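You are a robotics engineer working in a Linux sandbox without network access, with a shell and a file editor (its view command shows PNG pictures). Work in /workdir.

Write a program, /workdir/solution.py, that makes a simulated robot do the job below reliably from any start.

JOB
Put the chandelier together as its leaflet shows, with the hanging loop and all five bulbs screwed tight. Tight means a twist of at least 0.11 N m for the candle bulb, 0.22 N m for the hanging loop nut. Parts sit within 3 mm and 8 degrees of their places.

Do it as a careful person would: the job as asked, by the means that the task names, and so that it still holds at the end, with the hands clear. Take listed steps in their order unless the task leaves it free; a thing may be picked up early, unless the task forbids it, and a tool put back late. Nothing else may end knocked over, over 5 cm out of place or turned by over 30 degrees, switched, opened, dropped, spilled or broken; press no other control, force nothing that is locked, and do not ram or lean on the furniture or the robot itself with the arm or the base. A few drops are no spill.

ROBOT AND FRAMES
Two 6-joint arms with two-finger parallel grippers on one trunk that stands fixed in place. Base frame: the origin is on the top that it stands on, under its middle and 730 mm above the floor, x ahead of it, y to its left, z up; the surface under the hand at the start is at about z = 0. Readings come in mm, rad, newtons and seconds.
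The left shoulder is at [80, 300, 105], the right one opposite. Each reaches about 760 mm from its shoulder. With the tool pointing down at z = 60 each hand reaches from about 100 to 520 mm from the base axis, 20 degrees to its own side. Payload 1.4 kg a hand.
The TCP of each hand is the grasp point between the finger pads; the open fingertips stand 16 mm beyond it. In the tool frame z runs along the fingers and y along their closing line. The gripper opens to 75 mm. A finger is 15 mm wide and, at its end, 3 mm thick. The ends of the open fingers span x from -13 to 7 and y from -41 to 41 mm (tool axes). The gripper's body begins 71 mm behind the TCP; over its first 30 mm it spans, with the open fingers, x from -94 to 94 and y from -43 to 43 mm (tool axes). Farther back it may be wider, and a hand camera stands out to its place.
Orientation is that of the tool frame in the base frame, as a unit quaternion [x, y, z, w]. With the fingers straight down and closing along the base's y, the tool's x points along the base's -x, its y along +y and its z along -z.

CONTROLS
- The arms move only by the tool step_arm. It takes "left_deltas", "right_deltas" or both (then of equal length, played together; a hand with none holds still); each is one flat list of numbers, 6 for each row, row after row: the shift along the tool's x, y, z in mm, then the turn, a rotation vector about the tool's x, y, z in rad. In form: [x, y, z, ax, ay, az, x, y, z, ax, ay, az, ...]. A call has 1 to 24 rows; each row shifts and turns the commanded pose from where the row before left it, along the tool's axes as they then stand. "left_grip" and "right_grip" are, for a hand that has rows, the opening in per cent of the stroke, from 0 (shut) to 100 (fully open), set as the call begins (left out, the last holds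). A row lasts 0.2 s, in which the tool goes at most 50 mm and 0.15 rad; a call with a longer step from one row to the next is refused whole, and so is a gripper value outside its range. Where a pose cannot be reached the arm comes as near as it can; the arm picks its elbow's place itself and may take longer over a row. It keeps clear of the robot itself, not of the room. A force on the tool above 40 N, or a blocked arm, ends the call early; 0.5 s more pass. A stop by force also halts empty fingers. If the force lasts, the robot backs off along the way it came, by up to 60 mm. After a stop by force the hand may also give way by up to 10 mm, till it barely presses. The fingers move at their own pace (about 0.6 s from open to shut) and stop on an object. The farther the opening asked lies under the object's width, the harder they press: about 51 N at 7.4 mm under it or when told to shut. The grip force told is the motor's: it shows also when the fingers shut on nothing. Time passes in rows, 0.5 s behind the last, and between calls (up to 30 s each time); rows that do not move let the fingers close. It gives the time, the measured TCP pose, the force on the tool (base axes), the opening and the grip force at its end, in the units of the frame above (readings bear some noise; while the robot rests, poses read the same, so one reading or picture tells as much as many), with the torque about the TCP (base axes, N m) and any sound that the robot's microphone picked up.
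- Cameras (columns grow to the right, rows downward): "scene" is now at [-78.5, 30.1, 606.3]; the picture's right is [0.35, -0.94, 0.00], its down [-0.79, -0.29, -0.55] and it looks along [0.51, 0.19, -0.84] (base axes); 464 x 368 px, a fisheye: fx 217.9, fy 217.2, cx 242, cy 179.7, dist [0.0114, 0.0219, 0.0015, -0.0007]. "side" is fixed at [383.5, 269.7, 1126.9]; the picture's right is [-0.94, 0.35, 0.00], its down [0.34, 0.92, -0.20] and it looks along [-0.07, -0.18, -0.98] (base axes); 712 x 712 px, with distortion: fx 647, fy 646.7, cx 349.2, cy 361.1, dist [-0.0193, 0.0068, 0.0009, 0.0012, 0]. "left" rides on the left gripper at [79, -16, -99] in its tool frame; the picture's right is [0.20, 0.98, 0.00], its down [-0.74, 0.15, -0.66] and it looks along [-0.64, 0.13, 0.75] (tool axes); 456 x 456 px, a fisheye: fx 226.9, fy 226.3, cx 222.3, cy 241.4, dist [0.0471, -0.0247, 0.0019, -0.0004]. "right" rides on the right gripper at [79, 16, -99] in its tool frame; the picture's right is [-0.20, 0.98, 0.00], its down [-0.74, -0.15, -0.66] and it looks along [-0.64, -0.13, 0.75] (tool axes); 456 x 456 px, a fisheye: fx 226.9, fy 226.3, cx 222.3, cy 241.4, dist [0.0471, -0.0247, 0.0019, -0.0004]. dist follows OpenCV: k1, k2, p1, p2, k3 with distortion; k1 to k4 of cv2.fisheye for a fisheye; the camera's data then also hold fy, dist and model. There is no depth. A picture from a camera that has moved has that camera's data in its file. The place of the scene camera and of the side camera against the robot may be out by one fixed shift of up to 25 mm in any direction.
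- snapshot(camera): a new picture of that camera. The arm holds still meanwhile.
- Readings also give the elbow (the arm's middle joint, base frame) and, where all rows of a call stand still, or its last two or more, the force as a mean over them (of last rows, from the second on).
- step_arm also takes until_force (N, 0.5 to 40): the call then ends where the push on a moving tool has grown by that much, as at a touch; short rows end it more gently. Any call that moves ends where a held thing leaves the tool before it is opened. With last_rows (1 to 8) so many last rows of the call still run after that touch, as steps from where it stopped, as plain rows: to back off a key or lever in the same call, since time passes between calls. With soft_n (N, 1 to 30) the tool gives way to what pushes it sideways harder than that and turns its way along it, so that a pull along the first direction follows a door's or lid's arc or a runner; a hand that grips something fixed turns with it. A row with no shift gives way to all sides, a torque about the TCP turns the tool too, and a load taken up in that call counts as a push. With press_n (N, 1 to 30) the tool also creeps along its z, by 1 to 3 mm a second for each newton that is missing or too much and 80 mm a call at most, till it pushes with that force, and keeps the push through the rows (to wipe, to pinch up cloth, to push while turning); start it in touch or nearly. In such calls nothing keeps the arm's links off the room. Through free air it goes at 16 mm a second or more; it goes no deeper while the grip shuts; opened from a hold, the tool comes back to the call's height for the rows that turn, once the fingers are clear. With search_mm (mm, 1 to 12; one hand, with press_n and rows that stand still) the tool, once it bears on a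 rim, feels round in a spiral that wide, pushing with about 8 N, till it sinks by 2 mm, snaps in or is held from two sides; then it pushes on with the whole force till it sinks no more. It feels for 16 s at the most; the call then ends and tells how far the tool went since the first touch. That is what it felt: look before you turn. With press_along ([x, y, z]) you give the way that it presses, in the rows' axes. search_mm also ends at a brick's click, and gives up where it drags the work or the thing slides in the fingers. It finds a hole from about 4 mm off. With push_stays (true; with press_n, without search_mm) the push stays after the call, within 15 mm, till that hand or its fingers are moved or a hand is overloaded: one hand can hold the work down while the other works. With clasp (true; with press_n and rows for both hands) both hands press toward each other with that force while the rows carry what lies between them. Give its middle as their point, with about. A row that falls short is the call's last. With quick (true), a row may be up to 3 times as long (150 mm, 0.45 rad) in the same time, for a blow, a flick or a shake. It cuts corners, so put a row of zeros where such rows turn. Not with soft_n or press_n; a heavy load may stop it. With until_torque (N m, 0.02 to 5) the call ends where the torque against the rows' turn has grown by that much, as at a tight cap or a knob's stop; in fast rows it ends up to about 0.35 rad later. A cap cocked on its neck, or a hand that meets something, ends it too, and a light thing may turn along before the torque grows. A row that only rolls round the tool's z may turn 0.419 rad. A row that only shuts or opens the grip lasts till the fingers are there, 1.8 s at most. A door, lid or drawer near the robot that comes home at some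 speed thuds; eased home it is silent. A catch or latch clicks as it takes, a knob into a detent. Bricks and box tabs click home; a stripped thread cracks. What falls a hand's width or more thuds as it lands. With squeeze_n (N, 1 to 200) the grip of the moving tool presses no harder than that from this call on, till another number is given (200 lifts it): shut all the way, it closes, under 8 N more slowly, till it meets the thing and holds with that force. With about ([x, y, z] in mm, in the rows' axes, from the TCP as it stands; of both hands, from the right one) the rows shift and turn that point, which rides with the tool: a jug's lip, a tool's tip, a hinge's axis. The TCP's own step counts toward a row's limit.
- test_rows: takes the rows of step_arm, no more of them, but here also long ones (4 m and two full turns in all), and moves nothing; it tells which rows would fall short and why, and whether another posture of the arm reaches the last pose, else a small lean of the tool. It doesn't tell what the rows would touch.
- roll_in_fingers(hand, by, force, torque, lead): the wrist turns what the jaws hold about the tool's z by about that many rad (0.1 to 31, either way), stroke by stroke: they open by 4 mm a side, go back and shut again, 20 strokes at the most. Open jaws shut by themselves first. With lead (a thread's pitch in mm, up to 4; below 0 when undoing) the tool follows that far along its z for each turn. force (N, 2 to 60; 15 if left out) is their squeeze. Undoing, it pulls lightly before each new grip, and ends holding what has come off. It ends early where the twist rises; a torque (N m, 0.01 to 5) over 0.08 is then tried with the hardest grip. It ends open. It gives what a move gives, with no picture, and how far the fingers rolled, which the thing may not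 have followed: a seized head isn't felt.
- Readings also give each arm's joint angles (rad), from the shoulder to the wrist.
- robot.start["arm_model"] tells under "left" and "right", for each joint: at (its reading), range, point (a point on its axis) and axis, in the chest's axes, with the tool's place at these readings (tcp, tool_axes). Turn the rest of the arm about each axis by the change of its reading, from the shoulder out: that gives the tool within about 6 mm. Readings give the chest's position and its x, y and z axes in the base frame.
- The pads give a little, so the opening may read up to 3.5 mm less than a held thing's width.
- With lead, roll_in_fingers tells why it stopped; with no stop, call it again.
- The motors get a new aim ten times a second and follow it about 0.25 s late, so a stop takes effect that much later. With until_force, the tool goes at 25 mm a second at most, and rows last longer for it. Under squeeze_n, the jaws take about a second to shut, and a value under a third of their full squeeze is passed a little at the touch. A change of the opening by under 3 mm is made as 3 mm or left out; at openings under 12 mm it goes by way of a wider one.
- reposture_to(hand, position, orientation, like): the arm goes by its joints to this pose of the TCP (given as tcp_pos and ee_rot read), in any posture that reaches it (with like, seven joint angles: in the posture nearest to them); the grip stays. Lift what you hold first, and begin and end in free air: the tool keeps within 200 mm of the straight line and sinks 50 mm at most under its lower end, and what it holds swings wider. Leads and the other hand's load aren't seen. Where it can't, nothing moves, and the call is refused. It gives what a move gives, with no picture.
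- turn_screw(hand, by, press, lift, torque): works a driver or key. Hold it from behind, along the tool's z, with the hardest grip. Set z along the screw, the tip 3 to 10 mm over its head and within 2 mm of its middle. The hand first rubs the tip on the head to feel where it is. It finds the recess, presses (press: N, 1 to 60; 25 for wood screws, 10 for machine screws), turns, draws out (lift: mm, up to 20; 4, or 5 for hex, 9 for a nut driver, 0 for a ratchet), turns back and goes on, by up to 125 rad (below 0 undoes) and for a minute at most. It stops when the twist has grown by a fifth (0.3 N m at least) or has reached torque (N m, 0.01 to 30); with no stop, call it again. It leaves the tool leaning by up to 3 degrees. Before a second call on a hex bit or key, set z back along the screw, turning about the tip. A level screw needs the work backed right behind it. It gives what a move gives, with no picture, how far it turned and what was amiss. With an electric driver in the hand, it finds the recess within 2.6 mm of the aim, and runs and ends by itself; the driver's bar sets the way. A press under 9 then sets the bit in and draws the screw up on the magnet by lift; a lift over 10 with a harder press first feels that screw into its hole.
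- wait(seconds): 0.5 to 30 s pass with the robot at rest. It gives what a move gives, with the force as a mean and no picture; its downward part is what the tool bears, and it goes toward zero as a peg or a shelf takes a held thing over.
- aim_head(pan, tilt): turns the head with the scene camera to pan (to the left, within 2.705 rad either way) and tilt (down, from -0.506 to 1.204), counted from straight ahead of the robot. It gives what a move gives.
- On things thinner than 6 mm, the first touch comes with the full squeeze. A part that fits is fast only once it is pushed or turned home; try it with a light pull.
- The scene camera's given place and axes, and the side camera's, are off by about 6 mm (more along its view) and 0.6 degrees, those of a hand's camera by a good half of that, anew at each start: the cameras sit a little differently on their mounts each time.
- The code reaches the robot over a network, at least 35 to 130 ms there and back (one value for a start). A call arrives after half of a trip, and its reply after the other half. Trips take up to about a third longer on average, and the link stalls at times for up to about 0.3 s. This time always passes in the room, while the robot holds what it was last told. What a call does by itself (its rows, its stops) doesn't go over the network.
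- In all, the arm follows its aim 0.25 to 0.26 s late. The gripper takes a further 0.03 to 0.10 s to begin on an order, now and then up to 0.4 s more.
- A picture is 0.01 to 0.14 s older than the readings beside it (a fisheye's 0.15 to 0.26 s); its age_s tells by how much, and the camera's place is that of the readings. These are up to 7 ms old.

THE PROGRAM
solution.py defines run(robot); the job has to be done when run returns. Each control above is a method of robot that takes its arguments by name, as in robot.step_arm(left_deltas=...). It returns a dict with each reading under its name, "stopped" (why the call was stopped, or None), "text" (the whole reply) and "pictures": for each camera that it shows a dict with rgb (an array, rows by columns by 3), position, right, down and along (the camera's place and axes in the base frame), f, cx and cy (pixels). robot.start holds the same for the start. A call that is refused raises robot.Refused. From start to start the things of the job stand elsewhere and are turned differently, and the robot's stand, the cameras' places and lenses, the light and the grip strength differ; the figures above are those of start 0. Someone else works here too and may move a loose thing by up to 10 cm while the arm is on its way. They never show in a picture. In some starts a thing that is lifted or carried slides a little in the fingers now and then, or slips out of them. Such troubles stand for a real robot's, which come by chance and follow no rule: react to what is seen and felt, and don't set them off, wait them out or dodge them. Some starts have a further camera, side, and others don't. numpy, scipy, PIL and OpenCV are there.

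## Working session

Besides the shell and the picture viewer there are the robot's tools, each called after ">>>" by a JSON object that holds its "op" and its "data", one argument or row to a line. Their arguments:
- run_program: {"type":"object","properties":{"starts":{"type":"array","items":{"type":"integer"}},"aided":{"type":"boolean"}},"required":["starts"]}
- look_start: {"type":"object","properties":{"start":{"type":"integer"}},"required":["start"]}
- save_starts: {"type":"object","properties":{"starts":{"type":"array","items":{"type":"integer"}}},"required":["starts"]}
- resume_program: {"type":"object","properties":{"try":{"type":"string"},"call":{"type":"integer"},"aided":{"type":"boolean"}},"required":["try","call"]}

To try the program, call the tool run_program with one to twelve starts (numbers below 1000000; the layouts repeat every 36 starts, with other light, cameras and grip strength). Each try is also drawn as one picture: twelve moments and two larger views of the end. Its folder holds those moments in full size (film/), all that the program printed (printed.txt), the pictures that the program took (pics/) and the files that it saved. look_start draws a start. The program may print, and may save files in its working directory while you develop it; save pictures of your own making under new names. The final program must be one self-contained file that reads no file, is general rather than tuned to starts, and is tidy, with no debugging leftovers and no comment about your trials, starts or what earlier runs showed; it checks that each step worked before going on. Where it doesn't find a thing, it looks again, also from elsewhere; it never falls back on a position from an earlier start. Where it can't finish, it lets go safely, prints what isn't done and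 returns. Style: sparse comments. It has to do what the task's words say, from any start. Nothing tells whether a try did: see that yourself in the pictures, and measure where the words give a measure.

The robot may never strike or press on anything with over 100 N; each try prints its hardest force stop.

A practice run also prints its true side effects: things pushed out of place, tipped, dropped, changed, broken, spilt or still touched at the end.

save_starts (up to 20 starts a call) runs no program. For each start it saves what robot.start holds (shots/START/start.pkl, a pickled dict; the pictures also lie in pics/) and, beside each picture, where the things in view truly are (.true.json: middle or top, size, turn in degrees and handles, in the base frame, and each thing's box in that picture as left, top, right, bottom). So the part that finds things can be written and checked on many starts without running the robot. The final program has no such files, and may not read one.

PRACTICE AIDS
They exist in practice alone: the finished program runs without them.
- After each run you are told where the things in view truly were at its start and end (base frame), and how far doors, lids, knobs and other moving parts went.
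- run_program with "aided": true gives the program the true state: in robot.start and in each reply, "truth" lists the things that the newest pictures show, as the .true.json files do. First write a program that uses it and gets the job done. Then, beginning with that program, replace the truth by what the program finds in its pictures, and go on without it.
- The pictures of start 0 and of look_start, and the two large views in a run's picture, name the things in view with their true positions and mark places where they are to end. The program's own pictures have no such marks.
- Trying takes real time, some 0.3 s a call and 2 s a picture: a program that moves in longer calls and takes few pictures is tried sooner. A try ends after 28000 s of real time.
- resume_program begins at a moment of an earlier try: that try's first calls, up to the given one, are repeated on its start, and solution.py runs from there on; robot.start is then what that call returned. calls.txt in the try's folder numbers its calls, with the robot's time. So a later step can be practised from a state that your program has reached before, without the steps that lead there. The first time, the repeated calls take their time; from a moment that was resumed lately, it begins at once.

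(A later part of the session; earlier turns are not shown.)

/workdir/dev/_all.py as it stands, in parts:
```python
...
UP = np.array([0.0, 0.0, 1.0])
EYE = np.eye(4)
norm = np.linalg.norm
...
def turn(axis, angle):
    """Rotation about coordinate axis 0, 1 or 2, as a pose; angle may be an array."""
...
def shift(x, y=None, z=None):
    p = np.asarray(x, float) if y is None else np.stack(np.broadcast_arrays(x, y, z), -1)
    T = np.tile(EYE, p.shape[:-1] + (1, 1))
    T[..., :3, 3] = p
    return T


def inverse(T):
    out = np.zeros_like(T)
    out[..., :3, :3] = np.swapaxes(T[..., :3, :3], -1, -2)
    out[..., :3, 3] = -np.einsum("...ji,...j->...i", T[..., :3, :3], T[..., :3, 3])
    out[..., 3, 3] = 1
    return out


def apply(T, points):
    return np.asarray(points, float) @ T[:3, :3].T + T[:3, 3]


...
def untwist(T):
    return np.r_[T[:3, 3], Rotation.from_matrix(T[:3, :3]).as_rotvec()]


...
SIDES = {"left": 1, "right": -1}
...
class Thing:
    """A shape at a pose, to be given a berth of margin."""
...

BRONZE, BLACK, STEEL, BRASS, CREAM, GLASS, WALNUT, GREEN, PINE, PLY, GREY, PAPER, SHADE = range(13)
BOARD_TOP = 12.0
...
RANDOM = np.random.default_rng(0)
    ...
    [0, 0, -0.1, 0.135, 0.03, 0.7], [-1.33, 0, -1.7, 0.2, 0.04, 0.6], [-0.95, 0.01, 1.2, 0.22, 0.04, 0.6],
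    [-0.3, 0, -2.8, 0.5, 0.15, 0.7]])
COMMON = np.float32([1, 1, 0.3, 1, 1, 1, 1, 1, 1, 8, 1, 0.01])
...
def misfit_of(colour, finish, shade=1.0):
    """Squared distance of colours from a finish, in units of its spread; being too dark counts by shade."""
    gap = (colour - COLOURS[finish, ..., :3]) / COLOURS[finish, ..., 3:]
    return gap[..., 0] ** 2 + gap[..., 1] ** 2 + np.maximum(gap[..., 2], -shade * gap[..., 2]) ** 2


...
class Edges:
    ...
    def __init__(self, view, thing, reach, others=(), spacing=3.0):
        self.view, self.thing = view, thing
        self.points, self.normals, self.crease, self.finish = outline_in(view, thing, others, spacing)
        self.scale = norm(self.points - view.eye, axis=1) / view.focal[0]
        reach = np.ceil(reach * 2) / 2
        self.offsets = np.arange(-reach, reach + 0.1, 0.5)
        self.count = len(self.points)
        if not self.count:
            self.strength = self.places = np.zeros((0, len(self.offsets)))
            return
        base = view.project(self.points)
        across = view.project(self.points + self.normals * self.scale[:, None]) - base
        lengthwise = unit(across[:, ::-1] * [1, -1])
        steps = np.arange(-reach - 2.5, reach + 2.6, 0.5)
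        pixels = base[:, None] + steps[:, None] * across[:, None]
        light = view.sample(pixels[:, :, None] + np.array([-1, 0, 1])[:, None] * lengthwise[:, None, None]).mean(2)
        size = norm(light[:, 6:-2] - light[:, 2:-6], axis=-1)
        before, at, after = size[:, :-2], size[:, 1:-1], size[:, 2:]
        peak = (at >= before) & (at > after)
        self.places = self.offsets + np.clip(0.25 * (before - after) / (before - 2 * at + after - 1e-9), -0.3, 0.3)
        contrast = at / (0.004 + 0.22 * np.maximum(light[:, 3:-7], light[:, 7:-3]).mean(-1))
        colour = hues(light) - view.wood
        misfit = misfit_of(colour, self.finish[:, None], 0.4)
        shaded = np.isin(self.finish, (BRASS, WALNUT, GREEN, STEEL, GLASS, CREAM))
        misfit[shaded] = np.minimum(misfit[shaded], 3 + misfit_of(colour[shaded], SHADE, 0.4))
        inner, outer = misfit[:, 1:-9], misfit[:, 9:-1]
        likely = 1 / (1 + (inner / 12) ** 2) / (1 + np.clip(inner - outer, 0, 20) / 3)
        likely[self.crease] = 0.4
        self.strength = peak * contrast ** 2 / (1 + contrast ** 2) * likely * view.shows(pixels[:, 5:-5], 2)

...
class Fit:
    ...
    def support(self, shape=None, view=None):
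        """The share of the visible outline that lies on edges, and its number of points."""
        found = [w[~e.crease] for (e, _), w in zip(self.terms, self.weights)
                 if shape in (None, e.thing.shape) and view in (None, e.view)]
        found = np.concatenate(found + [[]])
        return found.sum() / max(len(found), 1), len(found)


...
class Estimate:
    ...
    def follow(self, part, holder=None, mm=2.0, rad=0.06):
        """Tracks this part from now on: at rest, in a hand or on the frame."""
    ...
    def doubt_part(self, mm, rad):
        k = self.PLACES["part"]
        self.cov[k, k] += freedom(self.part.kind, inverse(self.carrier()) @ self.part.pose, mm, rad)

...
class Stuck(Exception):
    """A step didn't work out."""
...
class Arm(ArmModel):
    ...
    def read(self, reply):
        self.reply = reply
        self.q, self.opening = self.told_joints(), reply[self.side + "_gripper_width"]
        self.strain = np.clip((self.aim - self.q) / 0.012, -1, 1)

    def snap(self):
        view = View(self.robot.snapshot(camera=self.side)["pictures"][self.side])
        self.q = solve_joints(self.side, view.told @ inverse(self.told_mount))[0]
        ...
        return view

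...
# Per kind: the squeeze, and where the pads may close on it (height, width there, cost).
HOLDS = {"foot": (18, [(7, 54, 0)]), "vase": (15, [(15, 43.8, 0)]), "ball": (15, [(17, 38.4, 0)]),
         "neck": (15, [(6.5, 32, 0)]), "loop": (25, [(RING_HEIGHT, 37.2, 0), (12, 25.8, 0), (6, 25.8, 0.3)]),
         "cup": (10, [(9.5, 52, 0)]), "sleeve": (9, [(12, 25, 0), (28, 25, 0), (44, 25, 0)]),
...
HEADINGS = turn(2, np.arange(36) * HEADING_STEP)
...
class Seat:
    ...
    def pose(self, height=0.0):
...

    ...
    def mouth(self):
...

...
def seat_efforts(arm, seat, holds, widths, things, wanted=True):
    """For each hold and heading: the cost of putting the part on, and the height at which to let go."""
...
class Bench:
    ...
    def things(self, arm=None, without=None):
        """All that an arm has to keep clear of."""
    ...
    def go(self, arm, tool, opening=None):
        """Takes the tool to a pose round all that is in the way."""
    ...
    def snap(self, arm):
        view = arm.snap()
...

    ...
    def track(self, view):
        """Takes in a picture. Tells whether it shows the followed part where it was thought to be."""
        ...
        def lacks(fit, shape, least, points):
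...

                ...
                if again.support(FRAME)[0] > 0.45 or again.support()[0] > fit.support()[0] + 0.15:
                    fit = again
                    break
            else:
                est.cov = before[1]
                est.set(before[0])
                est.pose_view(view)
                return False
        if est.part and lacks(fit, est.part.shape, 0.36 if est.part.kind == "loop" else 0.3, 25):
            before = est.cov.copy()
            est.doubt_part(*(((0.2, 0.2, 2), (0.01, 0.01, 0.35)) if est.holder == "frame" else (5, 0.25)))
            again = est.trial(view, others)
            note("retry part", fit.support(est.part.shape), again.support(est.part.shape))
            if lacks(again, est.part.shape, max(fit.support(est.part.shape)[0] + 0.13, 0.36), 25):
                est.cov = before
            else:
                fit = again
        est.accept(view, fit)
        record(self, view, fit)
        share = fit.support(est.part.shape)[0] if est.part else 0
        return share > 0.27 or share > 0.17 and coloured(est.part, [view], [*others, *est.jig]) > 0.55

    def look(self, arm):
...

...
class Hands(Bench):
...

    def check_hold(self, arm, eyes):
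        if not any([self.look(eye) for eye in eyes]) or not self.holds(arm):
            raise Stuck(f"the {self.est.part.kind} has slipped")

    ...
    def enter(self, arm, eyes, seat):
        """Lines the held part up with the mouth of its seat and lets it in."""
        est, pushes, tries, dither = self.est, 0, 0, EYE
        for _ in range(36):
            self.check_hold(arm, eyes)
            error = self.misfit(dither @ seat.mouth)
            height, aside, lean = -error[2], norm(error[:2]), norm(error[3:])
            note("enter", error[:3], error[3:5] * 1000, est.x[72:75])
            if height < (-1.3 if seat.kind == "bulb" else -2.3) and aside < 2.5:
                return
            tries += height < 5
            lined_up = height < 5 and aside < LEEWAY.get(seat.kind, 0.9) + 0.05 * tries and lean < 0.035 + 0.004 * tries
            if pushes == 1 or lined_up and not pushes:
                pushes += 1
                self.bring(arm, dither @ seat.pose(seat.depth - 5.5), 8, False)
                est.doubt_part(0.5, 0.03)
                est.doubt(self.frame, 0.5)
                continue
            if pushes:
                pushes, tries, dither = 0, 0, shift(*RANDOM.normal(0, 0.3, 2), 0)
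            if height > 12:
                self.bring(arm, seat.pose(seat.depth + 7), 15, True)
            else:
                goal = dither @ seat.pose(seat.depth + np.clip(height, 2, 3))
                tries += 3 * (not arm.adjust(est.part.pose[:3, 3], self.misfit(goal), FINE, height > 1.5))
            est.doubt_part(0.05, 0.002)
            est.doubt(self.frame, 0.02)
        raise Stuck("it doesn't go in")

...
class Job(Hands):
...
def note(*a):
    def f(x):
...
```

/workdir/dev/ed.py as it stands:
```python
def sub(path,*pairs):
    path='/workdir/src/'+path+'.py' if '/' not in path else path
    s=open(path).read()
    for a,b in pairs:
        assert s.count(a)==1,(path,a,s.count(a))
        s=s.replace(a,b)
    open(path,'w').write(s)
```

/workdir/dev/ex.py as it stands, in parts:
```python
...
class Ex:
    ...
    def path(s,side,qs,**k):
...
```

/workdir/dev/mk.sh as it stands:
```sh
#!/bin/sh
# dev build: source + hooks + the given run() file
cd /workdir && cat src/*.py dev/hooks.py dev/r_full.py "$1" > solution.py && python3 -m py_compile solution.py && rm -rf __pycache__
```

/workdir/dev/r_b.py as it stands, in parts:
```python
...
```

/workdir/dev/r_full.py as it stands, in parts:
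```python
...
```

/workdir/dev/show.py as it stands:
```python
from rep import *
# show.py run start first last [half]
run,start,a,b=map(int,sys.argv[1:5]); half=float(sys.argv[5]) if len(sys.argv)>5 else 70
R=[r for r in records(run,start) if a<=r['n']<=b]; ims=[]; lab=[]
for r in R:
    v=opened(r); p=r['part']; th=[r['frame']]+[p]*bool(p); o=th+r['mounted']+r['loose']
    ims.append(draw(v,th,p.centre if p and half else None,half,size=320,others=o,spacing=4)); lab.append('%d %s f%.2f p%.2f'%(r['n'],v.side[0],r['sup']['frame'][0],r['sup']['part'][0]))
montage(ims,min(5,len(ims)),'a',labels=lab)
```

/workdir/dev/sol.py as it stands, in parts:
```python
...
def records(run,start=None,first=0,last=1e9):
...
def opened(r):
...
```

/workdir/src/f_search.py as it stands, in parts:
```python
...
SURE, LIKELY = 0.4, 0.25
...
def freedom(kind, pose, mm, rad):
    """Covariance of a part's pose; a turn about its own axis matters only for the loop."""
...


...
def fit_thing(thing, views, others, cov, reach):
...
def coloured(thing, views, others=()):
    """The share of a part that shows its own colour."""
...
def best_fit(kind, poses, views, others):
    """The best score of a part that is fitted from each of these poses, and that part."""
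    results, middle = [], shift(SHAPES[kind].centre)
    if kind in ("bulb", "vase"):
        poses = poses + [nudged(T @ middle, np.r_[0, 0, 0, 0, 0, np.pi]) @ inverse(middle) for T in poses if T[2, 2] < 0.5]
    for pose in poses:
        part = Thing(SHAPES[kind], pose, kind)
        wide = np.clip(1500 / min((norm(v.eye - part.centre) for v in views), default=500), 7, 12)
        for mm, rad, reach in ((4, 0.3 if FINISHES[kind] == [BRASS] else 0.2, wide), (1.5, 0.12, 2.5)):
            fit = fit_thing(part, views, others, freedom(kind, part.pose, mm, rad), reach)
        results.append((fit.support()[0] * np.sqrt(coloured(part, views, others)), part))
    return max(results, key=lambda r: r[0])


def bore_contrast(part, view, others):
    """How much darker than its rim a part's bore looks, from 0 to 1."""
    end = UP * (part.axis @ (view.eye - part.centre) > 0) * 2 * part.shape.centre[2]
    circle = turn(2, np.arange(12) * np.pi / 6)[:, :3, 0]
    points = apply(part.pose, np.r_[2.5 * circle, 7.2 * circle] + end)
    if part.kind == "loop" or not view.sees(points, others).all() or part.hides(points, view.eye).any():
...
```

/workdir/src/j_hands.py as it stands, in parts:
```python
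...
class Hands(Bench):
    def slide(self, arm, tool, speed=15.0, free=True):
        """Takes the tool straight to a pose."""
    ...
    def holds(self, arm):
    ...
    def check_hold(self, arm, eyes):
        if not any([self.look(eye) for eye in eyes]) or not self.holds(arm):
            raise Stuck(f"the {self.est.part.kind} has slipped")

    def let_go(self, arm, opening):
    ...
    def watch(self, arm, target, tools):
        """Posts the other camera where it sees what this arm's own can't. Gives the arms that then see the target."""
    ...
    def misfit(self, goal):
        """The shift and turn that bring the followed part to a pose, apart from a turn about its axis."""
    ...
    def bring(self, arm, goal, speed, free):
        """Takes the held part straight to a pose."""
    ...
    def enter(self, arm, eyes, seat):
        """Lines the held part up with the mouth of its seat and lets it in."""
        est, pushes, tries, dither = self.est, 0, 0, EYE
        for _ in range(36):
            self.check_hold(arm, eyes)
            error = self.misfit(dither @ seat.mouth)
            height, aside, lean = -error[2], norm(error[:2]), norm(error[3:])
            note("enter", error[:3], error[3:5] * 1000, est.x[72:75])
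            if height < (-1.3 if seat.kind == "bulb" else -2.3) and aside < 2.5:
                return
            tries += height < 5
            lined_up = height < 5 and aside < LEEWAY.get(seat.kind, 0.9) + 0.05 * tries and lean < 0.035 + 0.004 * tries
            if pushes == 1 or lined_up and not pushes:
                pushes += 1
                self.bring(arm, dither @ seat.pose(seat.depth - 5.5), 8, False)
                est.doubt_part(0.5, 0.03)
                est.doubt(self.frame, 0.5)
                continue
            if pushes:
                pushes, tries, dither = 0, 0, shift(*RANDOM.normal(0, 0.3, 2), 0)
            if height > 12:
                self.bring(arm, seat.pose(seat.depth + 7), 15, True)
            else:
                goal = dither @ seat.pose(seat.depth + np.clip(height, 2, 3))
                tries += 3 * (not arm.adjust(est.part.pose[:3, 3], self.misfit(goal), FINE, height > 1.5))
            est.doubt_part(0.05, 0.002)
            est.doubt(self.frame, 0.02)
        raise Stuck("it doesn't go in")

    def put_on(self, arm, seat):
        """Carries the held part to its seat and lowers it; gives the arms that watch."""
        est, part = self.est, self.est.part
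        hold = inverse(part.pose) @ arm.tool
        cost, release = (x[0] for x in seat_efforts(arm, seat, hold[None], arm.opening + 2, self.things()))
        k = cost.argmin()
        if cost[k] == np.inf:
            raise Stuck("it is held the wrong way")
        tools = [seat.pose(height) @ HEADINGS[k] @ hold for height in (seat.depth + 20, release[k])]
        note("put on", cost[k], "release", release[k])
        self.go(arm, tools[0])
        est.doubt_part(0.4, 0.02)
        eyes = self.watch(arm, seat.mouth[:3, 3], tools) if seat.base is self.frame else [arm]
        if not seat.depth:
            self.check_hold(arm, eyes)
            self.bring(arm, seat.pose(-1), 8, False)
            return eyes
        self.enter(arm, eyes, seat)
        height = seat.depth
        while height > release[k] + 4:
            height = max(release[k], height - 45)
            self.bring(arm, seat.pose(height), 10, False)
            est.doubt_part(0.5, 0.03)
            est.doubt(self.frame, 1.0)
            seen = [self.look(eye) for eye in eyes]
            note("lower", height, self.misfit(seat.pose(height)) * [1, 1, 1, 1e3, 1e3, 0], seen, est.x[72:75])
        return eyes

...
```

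View /workdir/view/a.png

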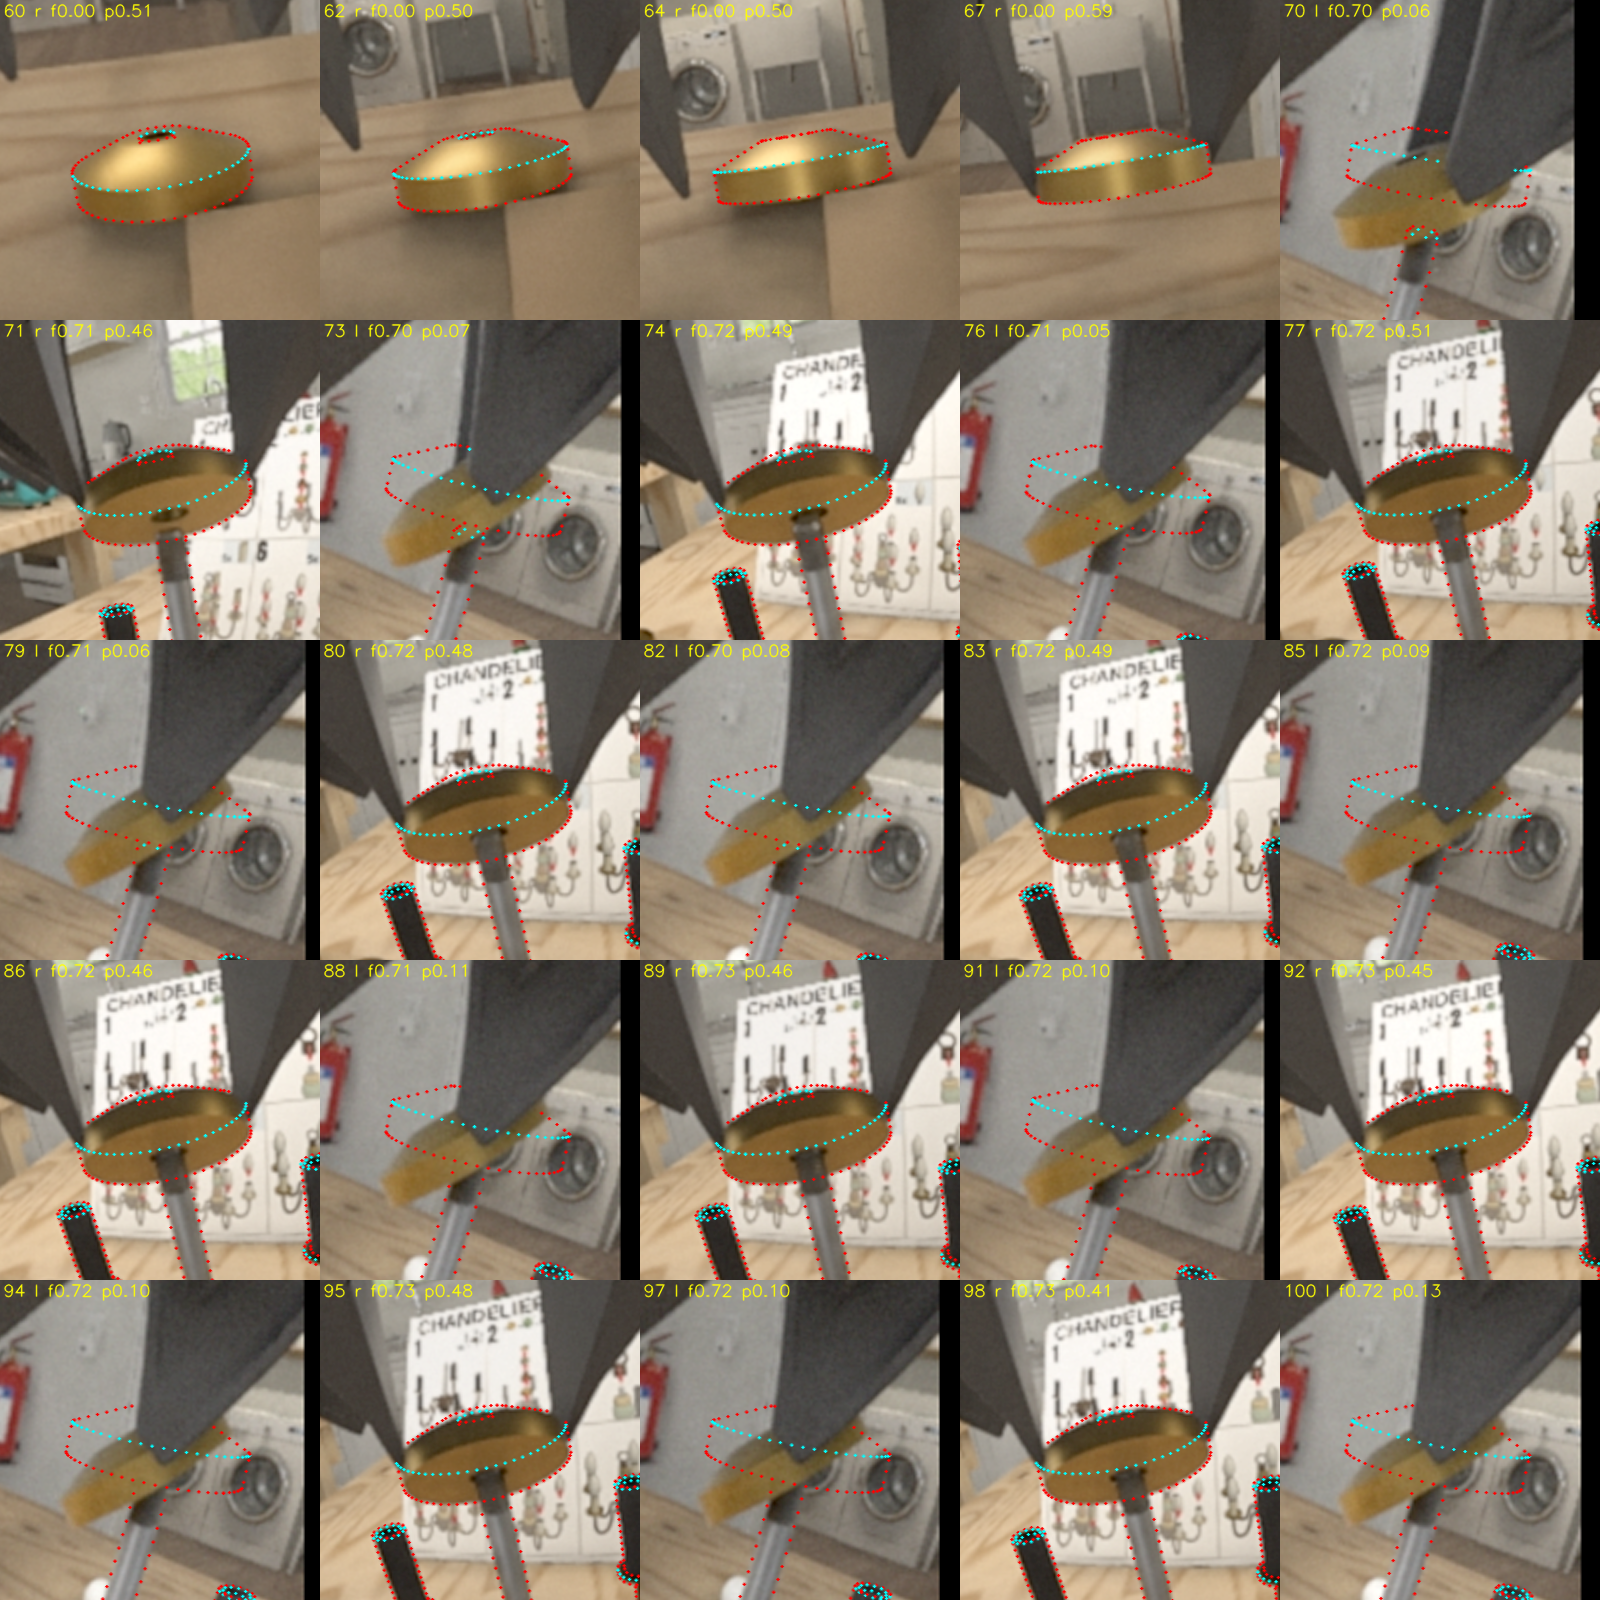

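```bash
cd /workdir; python3 dev/show.py 23 31 64 86 50; awk '$1>=64&&$1<=80' runs/023_start31/moves.txt | cut -c1-260 | sed -E 's/ +/ /g'
```

```text
 64 r v40 F| q -0.27 -0.50 0.11 -0.33 0.00 0.00 | go -411 -1084 371 41 244 1373 | miss -4 -10 15 -9 0 -3 | lag -4 -5 10 24 15 16 | band 5 7 18 20 15 14 | mm [-0.8 -0.5 -1.8] [2.3, 1.3, 2.6]
 65 l v42 F| q -0.89 0.88 -0.64 -1.02 -0.10 -0.09 | go -1138 1388 -743 -681 -113 -95 | miss -1 11 -5 4 -2 -4 | lag -7 27 19 -26 -16 16 | band 7 5 16 24 17 15 | mm [-0.8 -0.5 -5.2] [1.6, -1.1, 3.2]
 67 l v15 F| q -0.89 0.89 -0.54 -1.13 -0.10 -0.09 | go 0 0 101 -114 3 -0 | miss 1 -1 0 0 4 -5 | lag 7 32 16 -24 12 -10 | band 7 4 17 24 17 15 | mm [1.3 1. 0.2] [0.2, -1.8, 2.8]
 69 l v15 c| q -0.89 0.90 -0.50 -1.18 -0.10 -0.09 | go -1 13 34 -43 -4 3 | miss -3 4 -17 15 1 8 | lag -6 28 33 -40 -18 8 | band 7 4 17 24 17 15 | mm [-1.3 -1.7 1.8] [0.0, 0.3, 3.1]
 71 l v12 c| q -0.89 0.90 -0.51 -1.16 -0.09 -0.09 | go 0 0 5 0 10 -9 | miss 2 1 1 -8 2 -2 | lag -6 28 24 -31 15 -12 | band 7 4 17 24 17 15 | mm [ 2. -0.2 0.3] [1.9, -1.3, 3.3]
 73 l v12 c| q -0.89 0.90 -0.51 -1.16 -0.08 -0.08 | go 0 0 0 7 0 10 | miss 2 1 2 -8 3 3 | lag -6 28 22 32 10 12 | band 7 4 17 24 17 15 | mm [ 1.9 0.2 -0.5] [0.6, 0.8, 2.8]
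 75 l v12 c| q -0.89 0.98 -0.67 -1.01 -0.06 -0.09 | go 0 74 -167 165 19 -14 | miss 2 -5 2 -6 5 1 | lag -6 37 -18 38 12 -16 | band 7 4 17 24 17 15 | mm [2.3 0.2 2.8] [-8.8, 11.5, -1.4]
 77 l v12 c| q -0.89 0.98 -0.67 -1.01 -0.06 -0.10 | go 0 4 0 3 -9 -11 | miss 2 6 -23 15 4 -2 | lag -6 30 7 17 -21 -14 | band 7 4 17 24 17 15 | mm [ 2.2 -0.1 3.2] [-9.1, 12.8, -0.4]
 80 l v30 F| q -1.00 -0.36 0.98 -1.28 0.46 0.49 | go -102 -1346 1677 -283 525 590 | miss -21 0 1 11 8 4 | lag 7 10 16 -30 13 -17 | band 7 4 17 24 17 15 | mm [-4.8 -1. -1.4] [-1.0, 1.5, 3.3]
```

View /workdir/view/a.png

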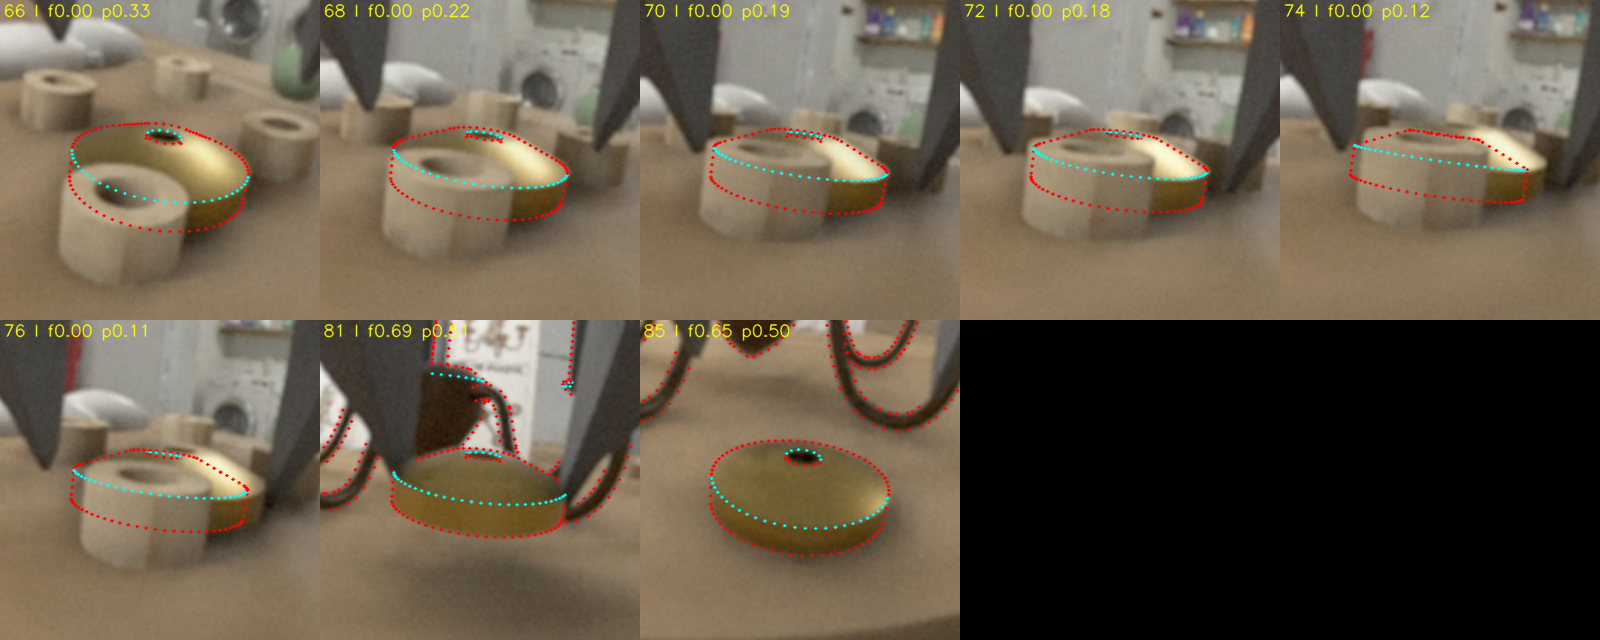

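```bash
cd /workdir; python3 - <<'E'
import sys; sys.path.insert(0,'dev')
from ed import sub
sub('c_parts',("PAPER, SHADE = range(13)","PAPER, SHADE, GLARE = range(14)"))
sub('d_vision',("    [-0.3, 0, -2.8, 0.5, 0.15, 0.7]])","    [-0.3, 0, -2.8, 0.5, 0.15, 0.7], [0.2, 0.18, 1.4, 0.5, 0.08, 0.6]])"),
("""        inner, outer = misfit""","""        shiny = self.finish == BRASS
        misfit[shiny] = np.minimum(misfit[shiny], 2 + misfit_of(colour[shiny], GLARE))
        inner, outer = misfit"""))
sub('i_bench',("""        if est.part and lacks(fit, est.part.shape, 0.36 if est.part.kind == "loop" else 0.3, 25):
""","""        if est.part and est.holder not in SIDES and lacks(fit, est.part.shape, 0.36 if est.part.kind == "loop" else 0.3, 25):
"""),
("""            if lacks(again, est.part.shape, max(fit.support(est.part.shape)[0] + 0.13, 0.36), 25):
                est.cov = before
            else:
                fit = again
""","""            (share, count), (better, left) = fit.support(est.part.shape), again.support(est.part.shape)
            if better > max(share + 0.13, 0.36) and left > 0.6 * count:
                fit = again
            else:
                est.cov = before
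"""),
("""        share = fit.support(est.part.shape)[0] if est.part else 0
        return share > 0.27 or share > 0.17 and""","""        view.share = fit.support(est.part.shape)[0] if est.part else 0
        return view.share > 0.27 or view.share > 0.17 and"""))
sub('f_search',("""        results.append((fit.support()[0] * np.sqrt(coloured(part, views, others)), part))
    return max(results, key=lambda r: r[0])
""","""        results.append((fit.support()[0] * np.sqrt(coloured(part, views, others)), part))
    return max(results, key=lambda r: r[0])


def score_at(part, views, others):
    \"\"\"The score of a part as it is posed.\"\"\"
    fit = fit_thing(Thing(part.shape, part.pose), views, others, freedom(part.kind, part.pose, 0.05, 1e-3), 2.5)
    return fit.support()[0] * np.sqrt(coloured(part, views, others))
"""))
open('src/f_search.py','a').write('''

def slides(part, tool):
    """Poses to which a held part may have slid and swung between the pads."""
    local = inverse(tool) @ part.pose
    pads = shift(local[:3, 3] + local[:3, 2] * ((8 * UP - local[:3, 3]) @ local[:3, 2]))
    moves = shift(RANDOM.normal(0, (4, 0, 4), (25, 3))) @ turn(1, np.linspace(-0.9, 0.9, 25))
    return [part.pose, *(tool @ pads @ moves @ inverse(pads) @ local)]
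''')
sub('j_hands',("""        if not any([self.look(eye) for eye in eyes]) or not self.holds(arm):
            raise Stuck(f"the {self.est.part.kind} has slipped")
""","""        \"\"\"Looks at the held part, and finds it again if it has slid in the fingers.\"\"\"
        part, views = self.est.part, [self.snap(eye) for eye in eyes]
        seen = [self.track(view) for view in views]
        if self.holds(arm) and min(view.share for view in views) < 0.36:
            score, found = 0, part
            for _ in range(2):
                score, found = best_fit(part.kind, slides(found, arm.tool), views, self.things())
            note("refind", [v.share for v in views], score_at(part, views, self.things()), score, untwist(inverse(arm.tool) @ found.pose @ inverse(part.pose) @ arm.tool))
            if score > max(score_at(part, views, self.things()) + 0.08, LIKELY):
                part.pose = found.pose
                self.est.follow(part, arm.side, 1.0, 0.05)
                seen = [self.track(view) for view in views]
        if not any(seen) or not self.holds(arm):
            raise Stuck(f"the {part.kind} has slipped")
"""),
('''        """Lines the held part up with the mouth of its seat and lets it in."""''','''        """Lines the held part up with the mouth of its seat and lets it in, unless it has swung in the fingers."""'''),
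("""            if height < (-1.3 if seat.kind == "bulb" else -2.3) and aside < 2.5:
                return
""","""            if lean > 0.17:
                self.slide(arm, shift(0, 0, max(15 - height, 0)) @ arm.tool)
                return False
            if not seat.depth:
                self.bring(arm, seat.pose(-1), 8, False)
                return True
            if height < (-1.3 if seat.kind == "bulb" else -2.3) and aside < 2.5:
                return True
"""))
s=open('src/j_hands.py').read()
a=s.index('    def put_on('); b=s.index('        height = seat.depth\n')
s=s[:a]+'''    def hover(self, arm, seat):
        """Carries the held part to above its seat. Gives the arms that watch and the height at which to let go."""
        hold = inverse(self.est.part.pose) @ arm.tool
        cost, release = (x[0] for x in seat_efforts(arm, seat, hold[None], arm.opening + 2, self.things()))
        k = cost.argmin()
        if cost[k] == np.inf:
            raise Stuck("it is held the wrong way")
        tools = [seat.pose(height) @ HEADINGS[k] @ hold for height in (seat.depth + 20, release[k])]
        note("put on", cost[k], "release", release[k])
        self.go(arm, tools[0])
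        self.est.doubt_part(0.4, 0.02)
        return self.watch(arm, seat.mouth[:3, 3], tools) if seat.base is self.frame else [arm], release[k]

    def put_on(self, arm, seat):
        """Lowers the held part onto its seat; gives the arms that watch."""
        est = self.est
        for _ in range(3):
            eyes, release = self.hover(arm, seat)
            if self.enter(arm, eyes, seat):
                break
        else:
            raise Stuck("it keeps swinging in the fingers")
'''+s[b:].replace('release[k]','release')
open('src/j_hands.py','w').write(s)
E
cat > dev/t63.py <<'E'
from rep import *
R={r['n']:r for r in records(23,29,60,130)}
for a,b in ((70,71),(73,74),(85,86),(100,101),(71,71),(74,74)):
    r=R[a]; views=[opened(R[n]) for n in {a,b}]; part=r['part']; tool=R[b]['view'].blockers[2].pose; o=[r['frame']]
    for k in range(2):
        t=time.time(); s0=score_at(part,views,o); f=part; out=[]
        for _ in range(2): s,f=best_fit(part.kind,slides(f,tool),views,o); out.append(s)
        print(a,b,'%.2f'%s0,np.array(out),apply(inverse(tool),f.centre),(inverse(tool)@f.pose)[:3,2],'%.1fs'%(time.time()-t))
r=R[67]; tool=r['view'].blockers[2].pose; f=r['part']; print(apply(inverse(tool),f.centre),(inverse(tool)@f.pose)[:3,2])
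E
python3 dev/t63.py
```

```text
70 71 0.06 [0.45 0.45] [ 1.    0.15 20.25] [-0.99  0.   -0.17] 5.8s
70 71 0.06 [0.45 0.45] [ 1.    0.15 20.23] [-0.99  0.   -0.17] 4.9s
73 74 0.13 [0.47 0.47] [ 0.91 -0.14 20.42] [-0.99  0.   -0.17] 5.2s
73 74 0.13 [0.47 0.47] [ 0.92 -0.14 20.4 ] [-0.99  0.   -0.17] 4.7s
85 86 0.16 [0.44 0.45] [ 0.81 -0.16 20.46] [-0.99  0.   -0.17] 6.0s
85 86 0.16 [0.44 0.44] [ 0.82 -0.15 20.46] [-0.99  0.   -0.17] 7.4s
100 101 0.17 [0.45 0.45] [ 0.92 -0.14 20.29] [-0.99  0.   -0.17] 7.8s
100 101 0.17 [0.45 0.45] [ 0.92 -0.14 20.29] [-0.99  0.   -0.17] 7.5s
71 71 0.32 [0.49 0.5 ] [ 0.41 -0.   21.26] [-0.99  0.   -0.16] 3.7s
71 71 0.32 [0.49 0.51] [ 0.26 -0.04 21.51] [-0.99  0.   -0.16] 3.8s
74 74 0.34 [0.55 0.55] [ 0.86 -0.17 20.64] [-0.99  0.   -0.17] 3.9s
74 74 0.34 [0.54 0.55] [ 1.02 -0.11 20.34] [-0.99  0.   -0.17] 3.9s
[ 0.23 -0.24 11.54] [-0.79 -0.   -0.61]
```

```bash
cd /workdir; cat > dev/first.py <<'E'
import glob,re,sys,numpy as np
for d in sorted(glob.glob('/workdir/runs/%03d_*'%int(sys.argv[1]))):
    arm=False; out=[]; retry=0
    for l in open(d+'/log.txt'):
        if 'PICK' in l: kind=l.split()[3]
        if 'put on' in l: arm=True; retry=0
        retry+='retry part' in l
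        if 'in hand' in l:
            v=np.array(re.findall(r'-?\d+\.\d*',l.split('hand')[1]),float)
            if np.linalg.norm(v[:3])>4.5 or np.linalg.norm(v[3:])>.12: out.append('%s H %s %s'%(l.split()[0],kind,v.round(2)))
        if '] enter' in l and arm:
            arm=False; v=np.array(re.findall(r'-?\d+\.\d*',l.split('enter')[1]),float)
            if np.hypot(v[3],v[4])>70 or retry: out.append('%s E %s %s r%d'%(l.split()[0],kind,v[:5].round(),retry))
    print(d[-11:],' ; '.join(re.sub(' +',' ',o) for o in out))
E
python3 dev/first.py 22; python3 dev/first.py 21; python3 dev/first.py 23
```

```text
022_start26 [498 E cup [ 3. -4. -24. -48. 59.] r1
022_start27 
022_start28 [149 E ball [ 2. -3. -15. -95. -2.] r1 ; [1003 E bulb [ 9. 3. -8. 20. 0.] r1
022_start29 [75 E foot [ -5. 0. -17. -40. 51.] r1
022_start30 
022_start31 
022_start32 [75 H foot [-5. -0.74 -1.48 -0.02 -0.02 0. ] ; [293 H loop [ 1.71 -0.03 5.16 -0.02 -0.29 -0. ]
022_start33 
021_start14 
021_start15 
021_start16 
021_start17 [256 E loop [ -3. 6. -14. 111. 5.] r1
021_start18 
021_start19 [295 H loop [-3.18 0.36 1.13 -0.05 -0.01 -0.2 ]
021_start20 
021_start21 [155 E ball [ -2. -1. -16. 4. 4.] r1 ; [275 H loop [ 4.53 -0.12 2.57 0.02 -0.03 -0.03]
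021_start22 [486 E bulb [ -5. -8. -21. 59. -42.] r1
021_start23 [140 H sleeve [-4.72 -0.16 0.73 -0. -0.04 -0. ]
021_start24 
021_start25 
023_start29 [71 E foot [ -2. -1. -9. -86. 223.] r2 ; [440 E loop [ -6. 1. -14. 60. 307.] r1
023_start31 
```

```bash
cd /workdir; python3 - <<'E'
import sys; sys.path.insert(0,'dev')
from ed import sub
sub('j_hands',("def check_hold(self, arm, eyes):","def check_hold(self, arm, eyes, wary=False):"),
("""        if self.holds(arm) and min(view.share for view in views) < 0.36:
            score, found = 0, part
            for _ in range(2):
                score, found = best_fit(part.kind, slides(found, arm.tool), views, self.things())
""","""        if self.holds(arm) and (wary or min(view.share for view in views) < 0.33):
            score, found = best_fit(part.kind, slides(part, arm.tool), views, self.things())
"""),("self.things()) + 0.08, LIKELY)","self.things()) + 0.05, LIKELY)"),
("""        est, pushes, tries, dither = self.est, 0, 0, EYE
        for _ in range(36):
            self.check_hold(arm, eyes)
""","""        est, pushes, tries, dither = self.est, 0, 0, EYE
        for count in range(36):
            self.check_hold(arm, eyes, count % 10 == 0 and len(eyes) > 1)
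"""))
sub('h_plan',('"foot": (18,','"foot": (30,'),('"neck": (15,','"neck": (22,'),('"loop": (25,','"loop": (32,'),('"vase": (15,','"vase": (20,'))
E
cat dev/r_survey.py | head -5; sh dev/mk.sh dev/r_b.py
```

```text
def run(robot):
    import traceback
    robot=Proxy(robot); LOG['save']=True
    try:
        b=Job(robot); b.survey(); checkpoint(b,'survey')
```

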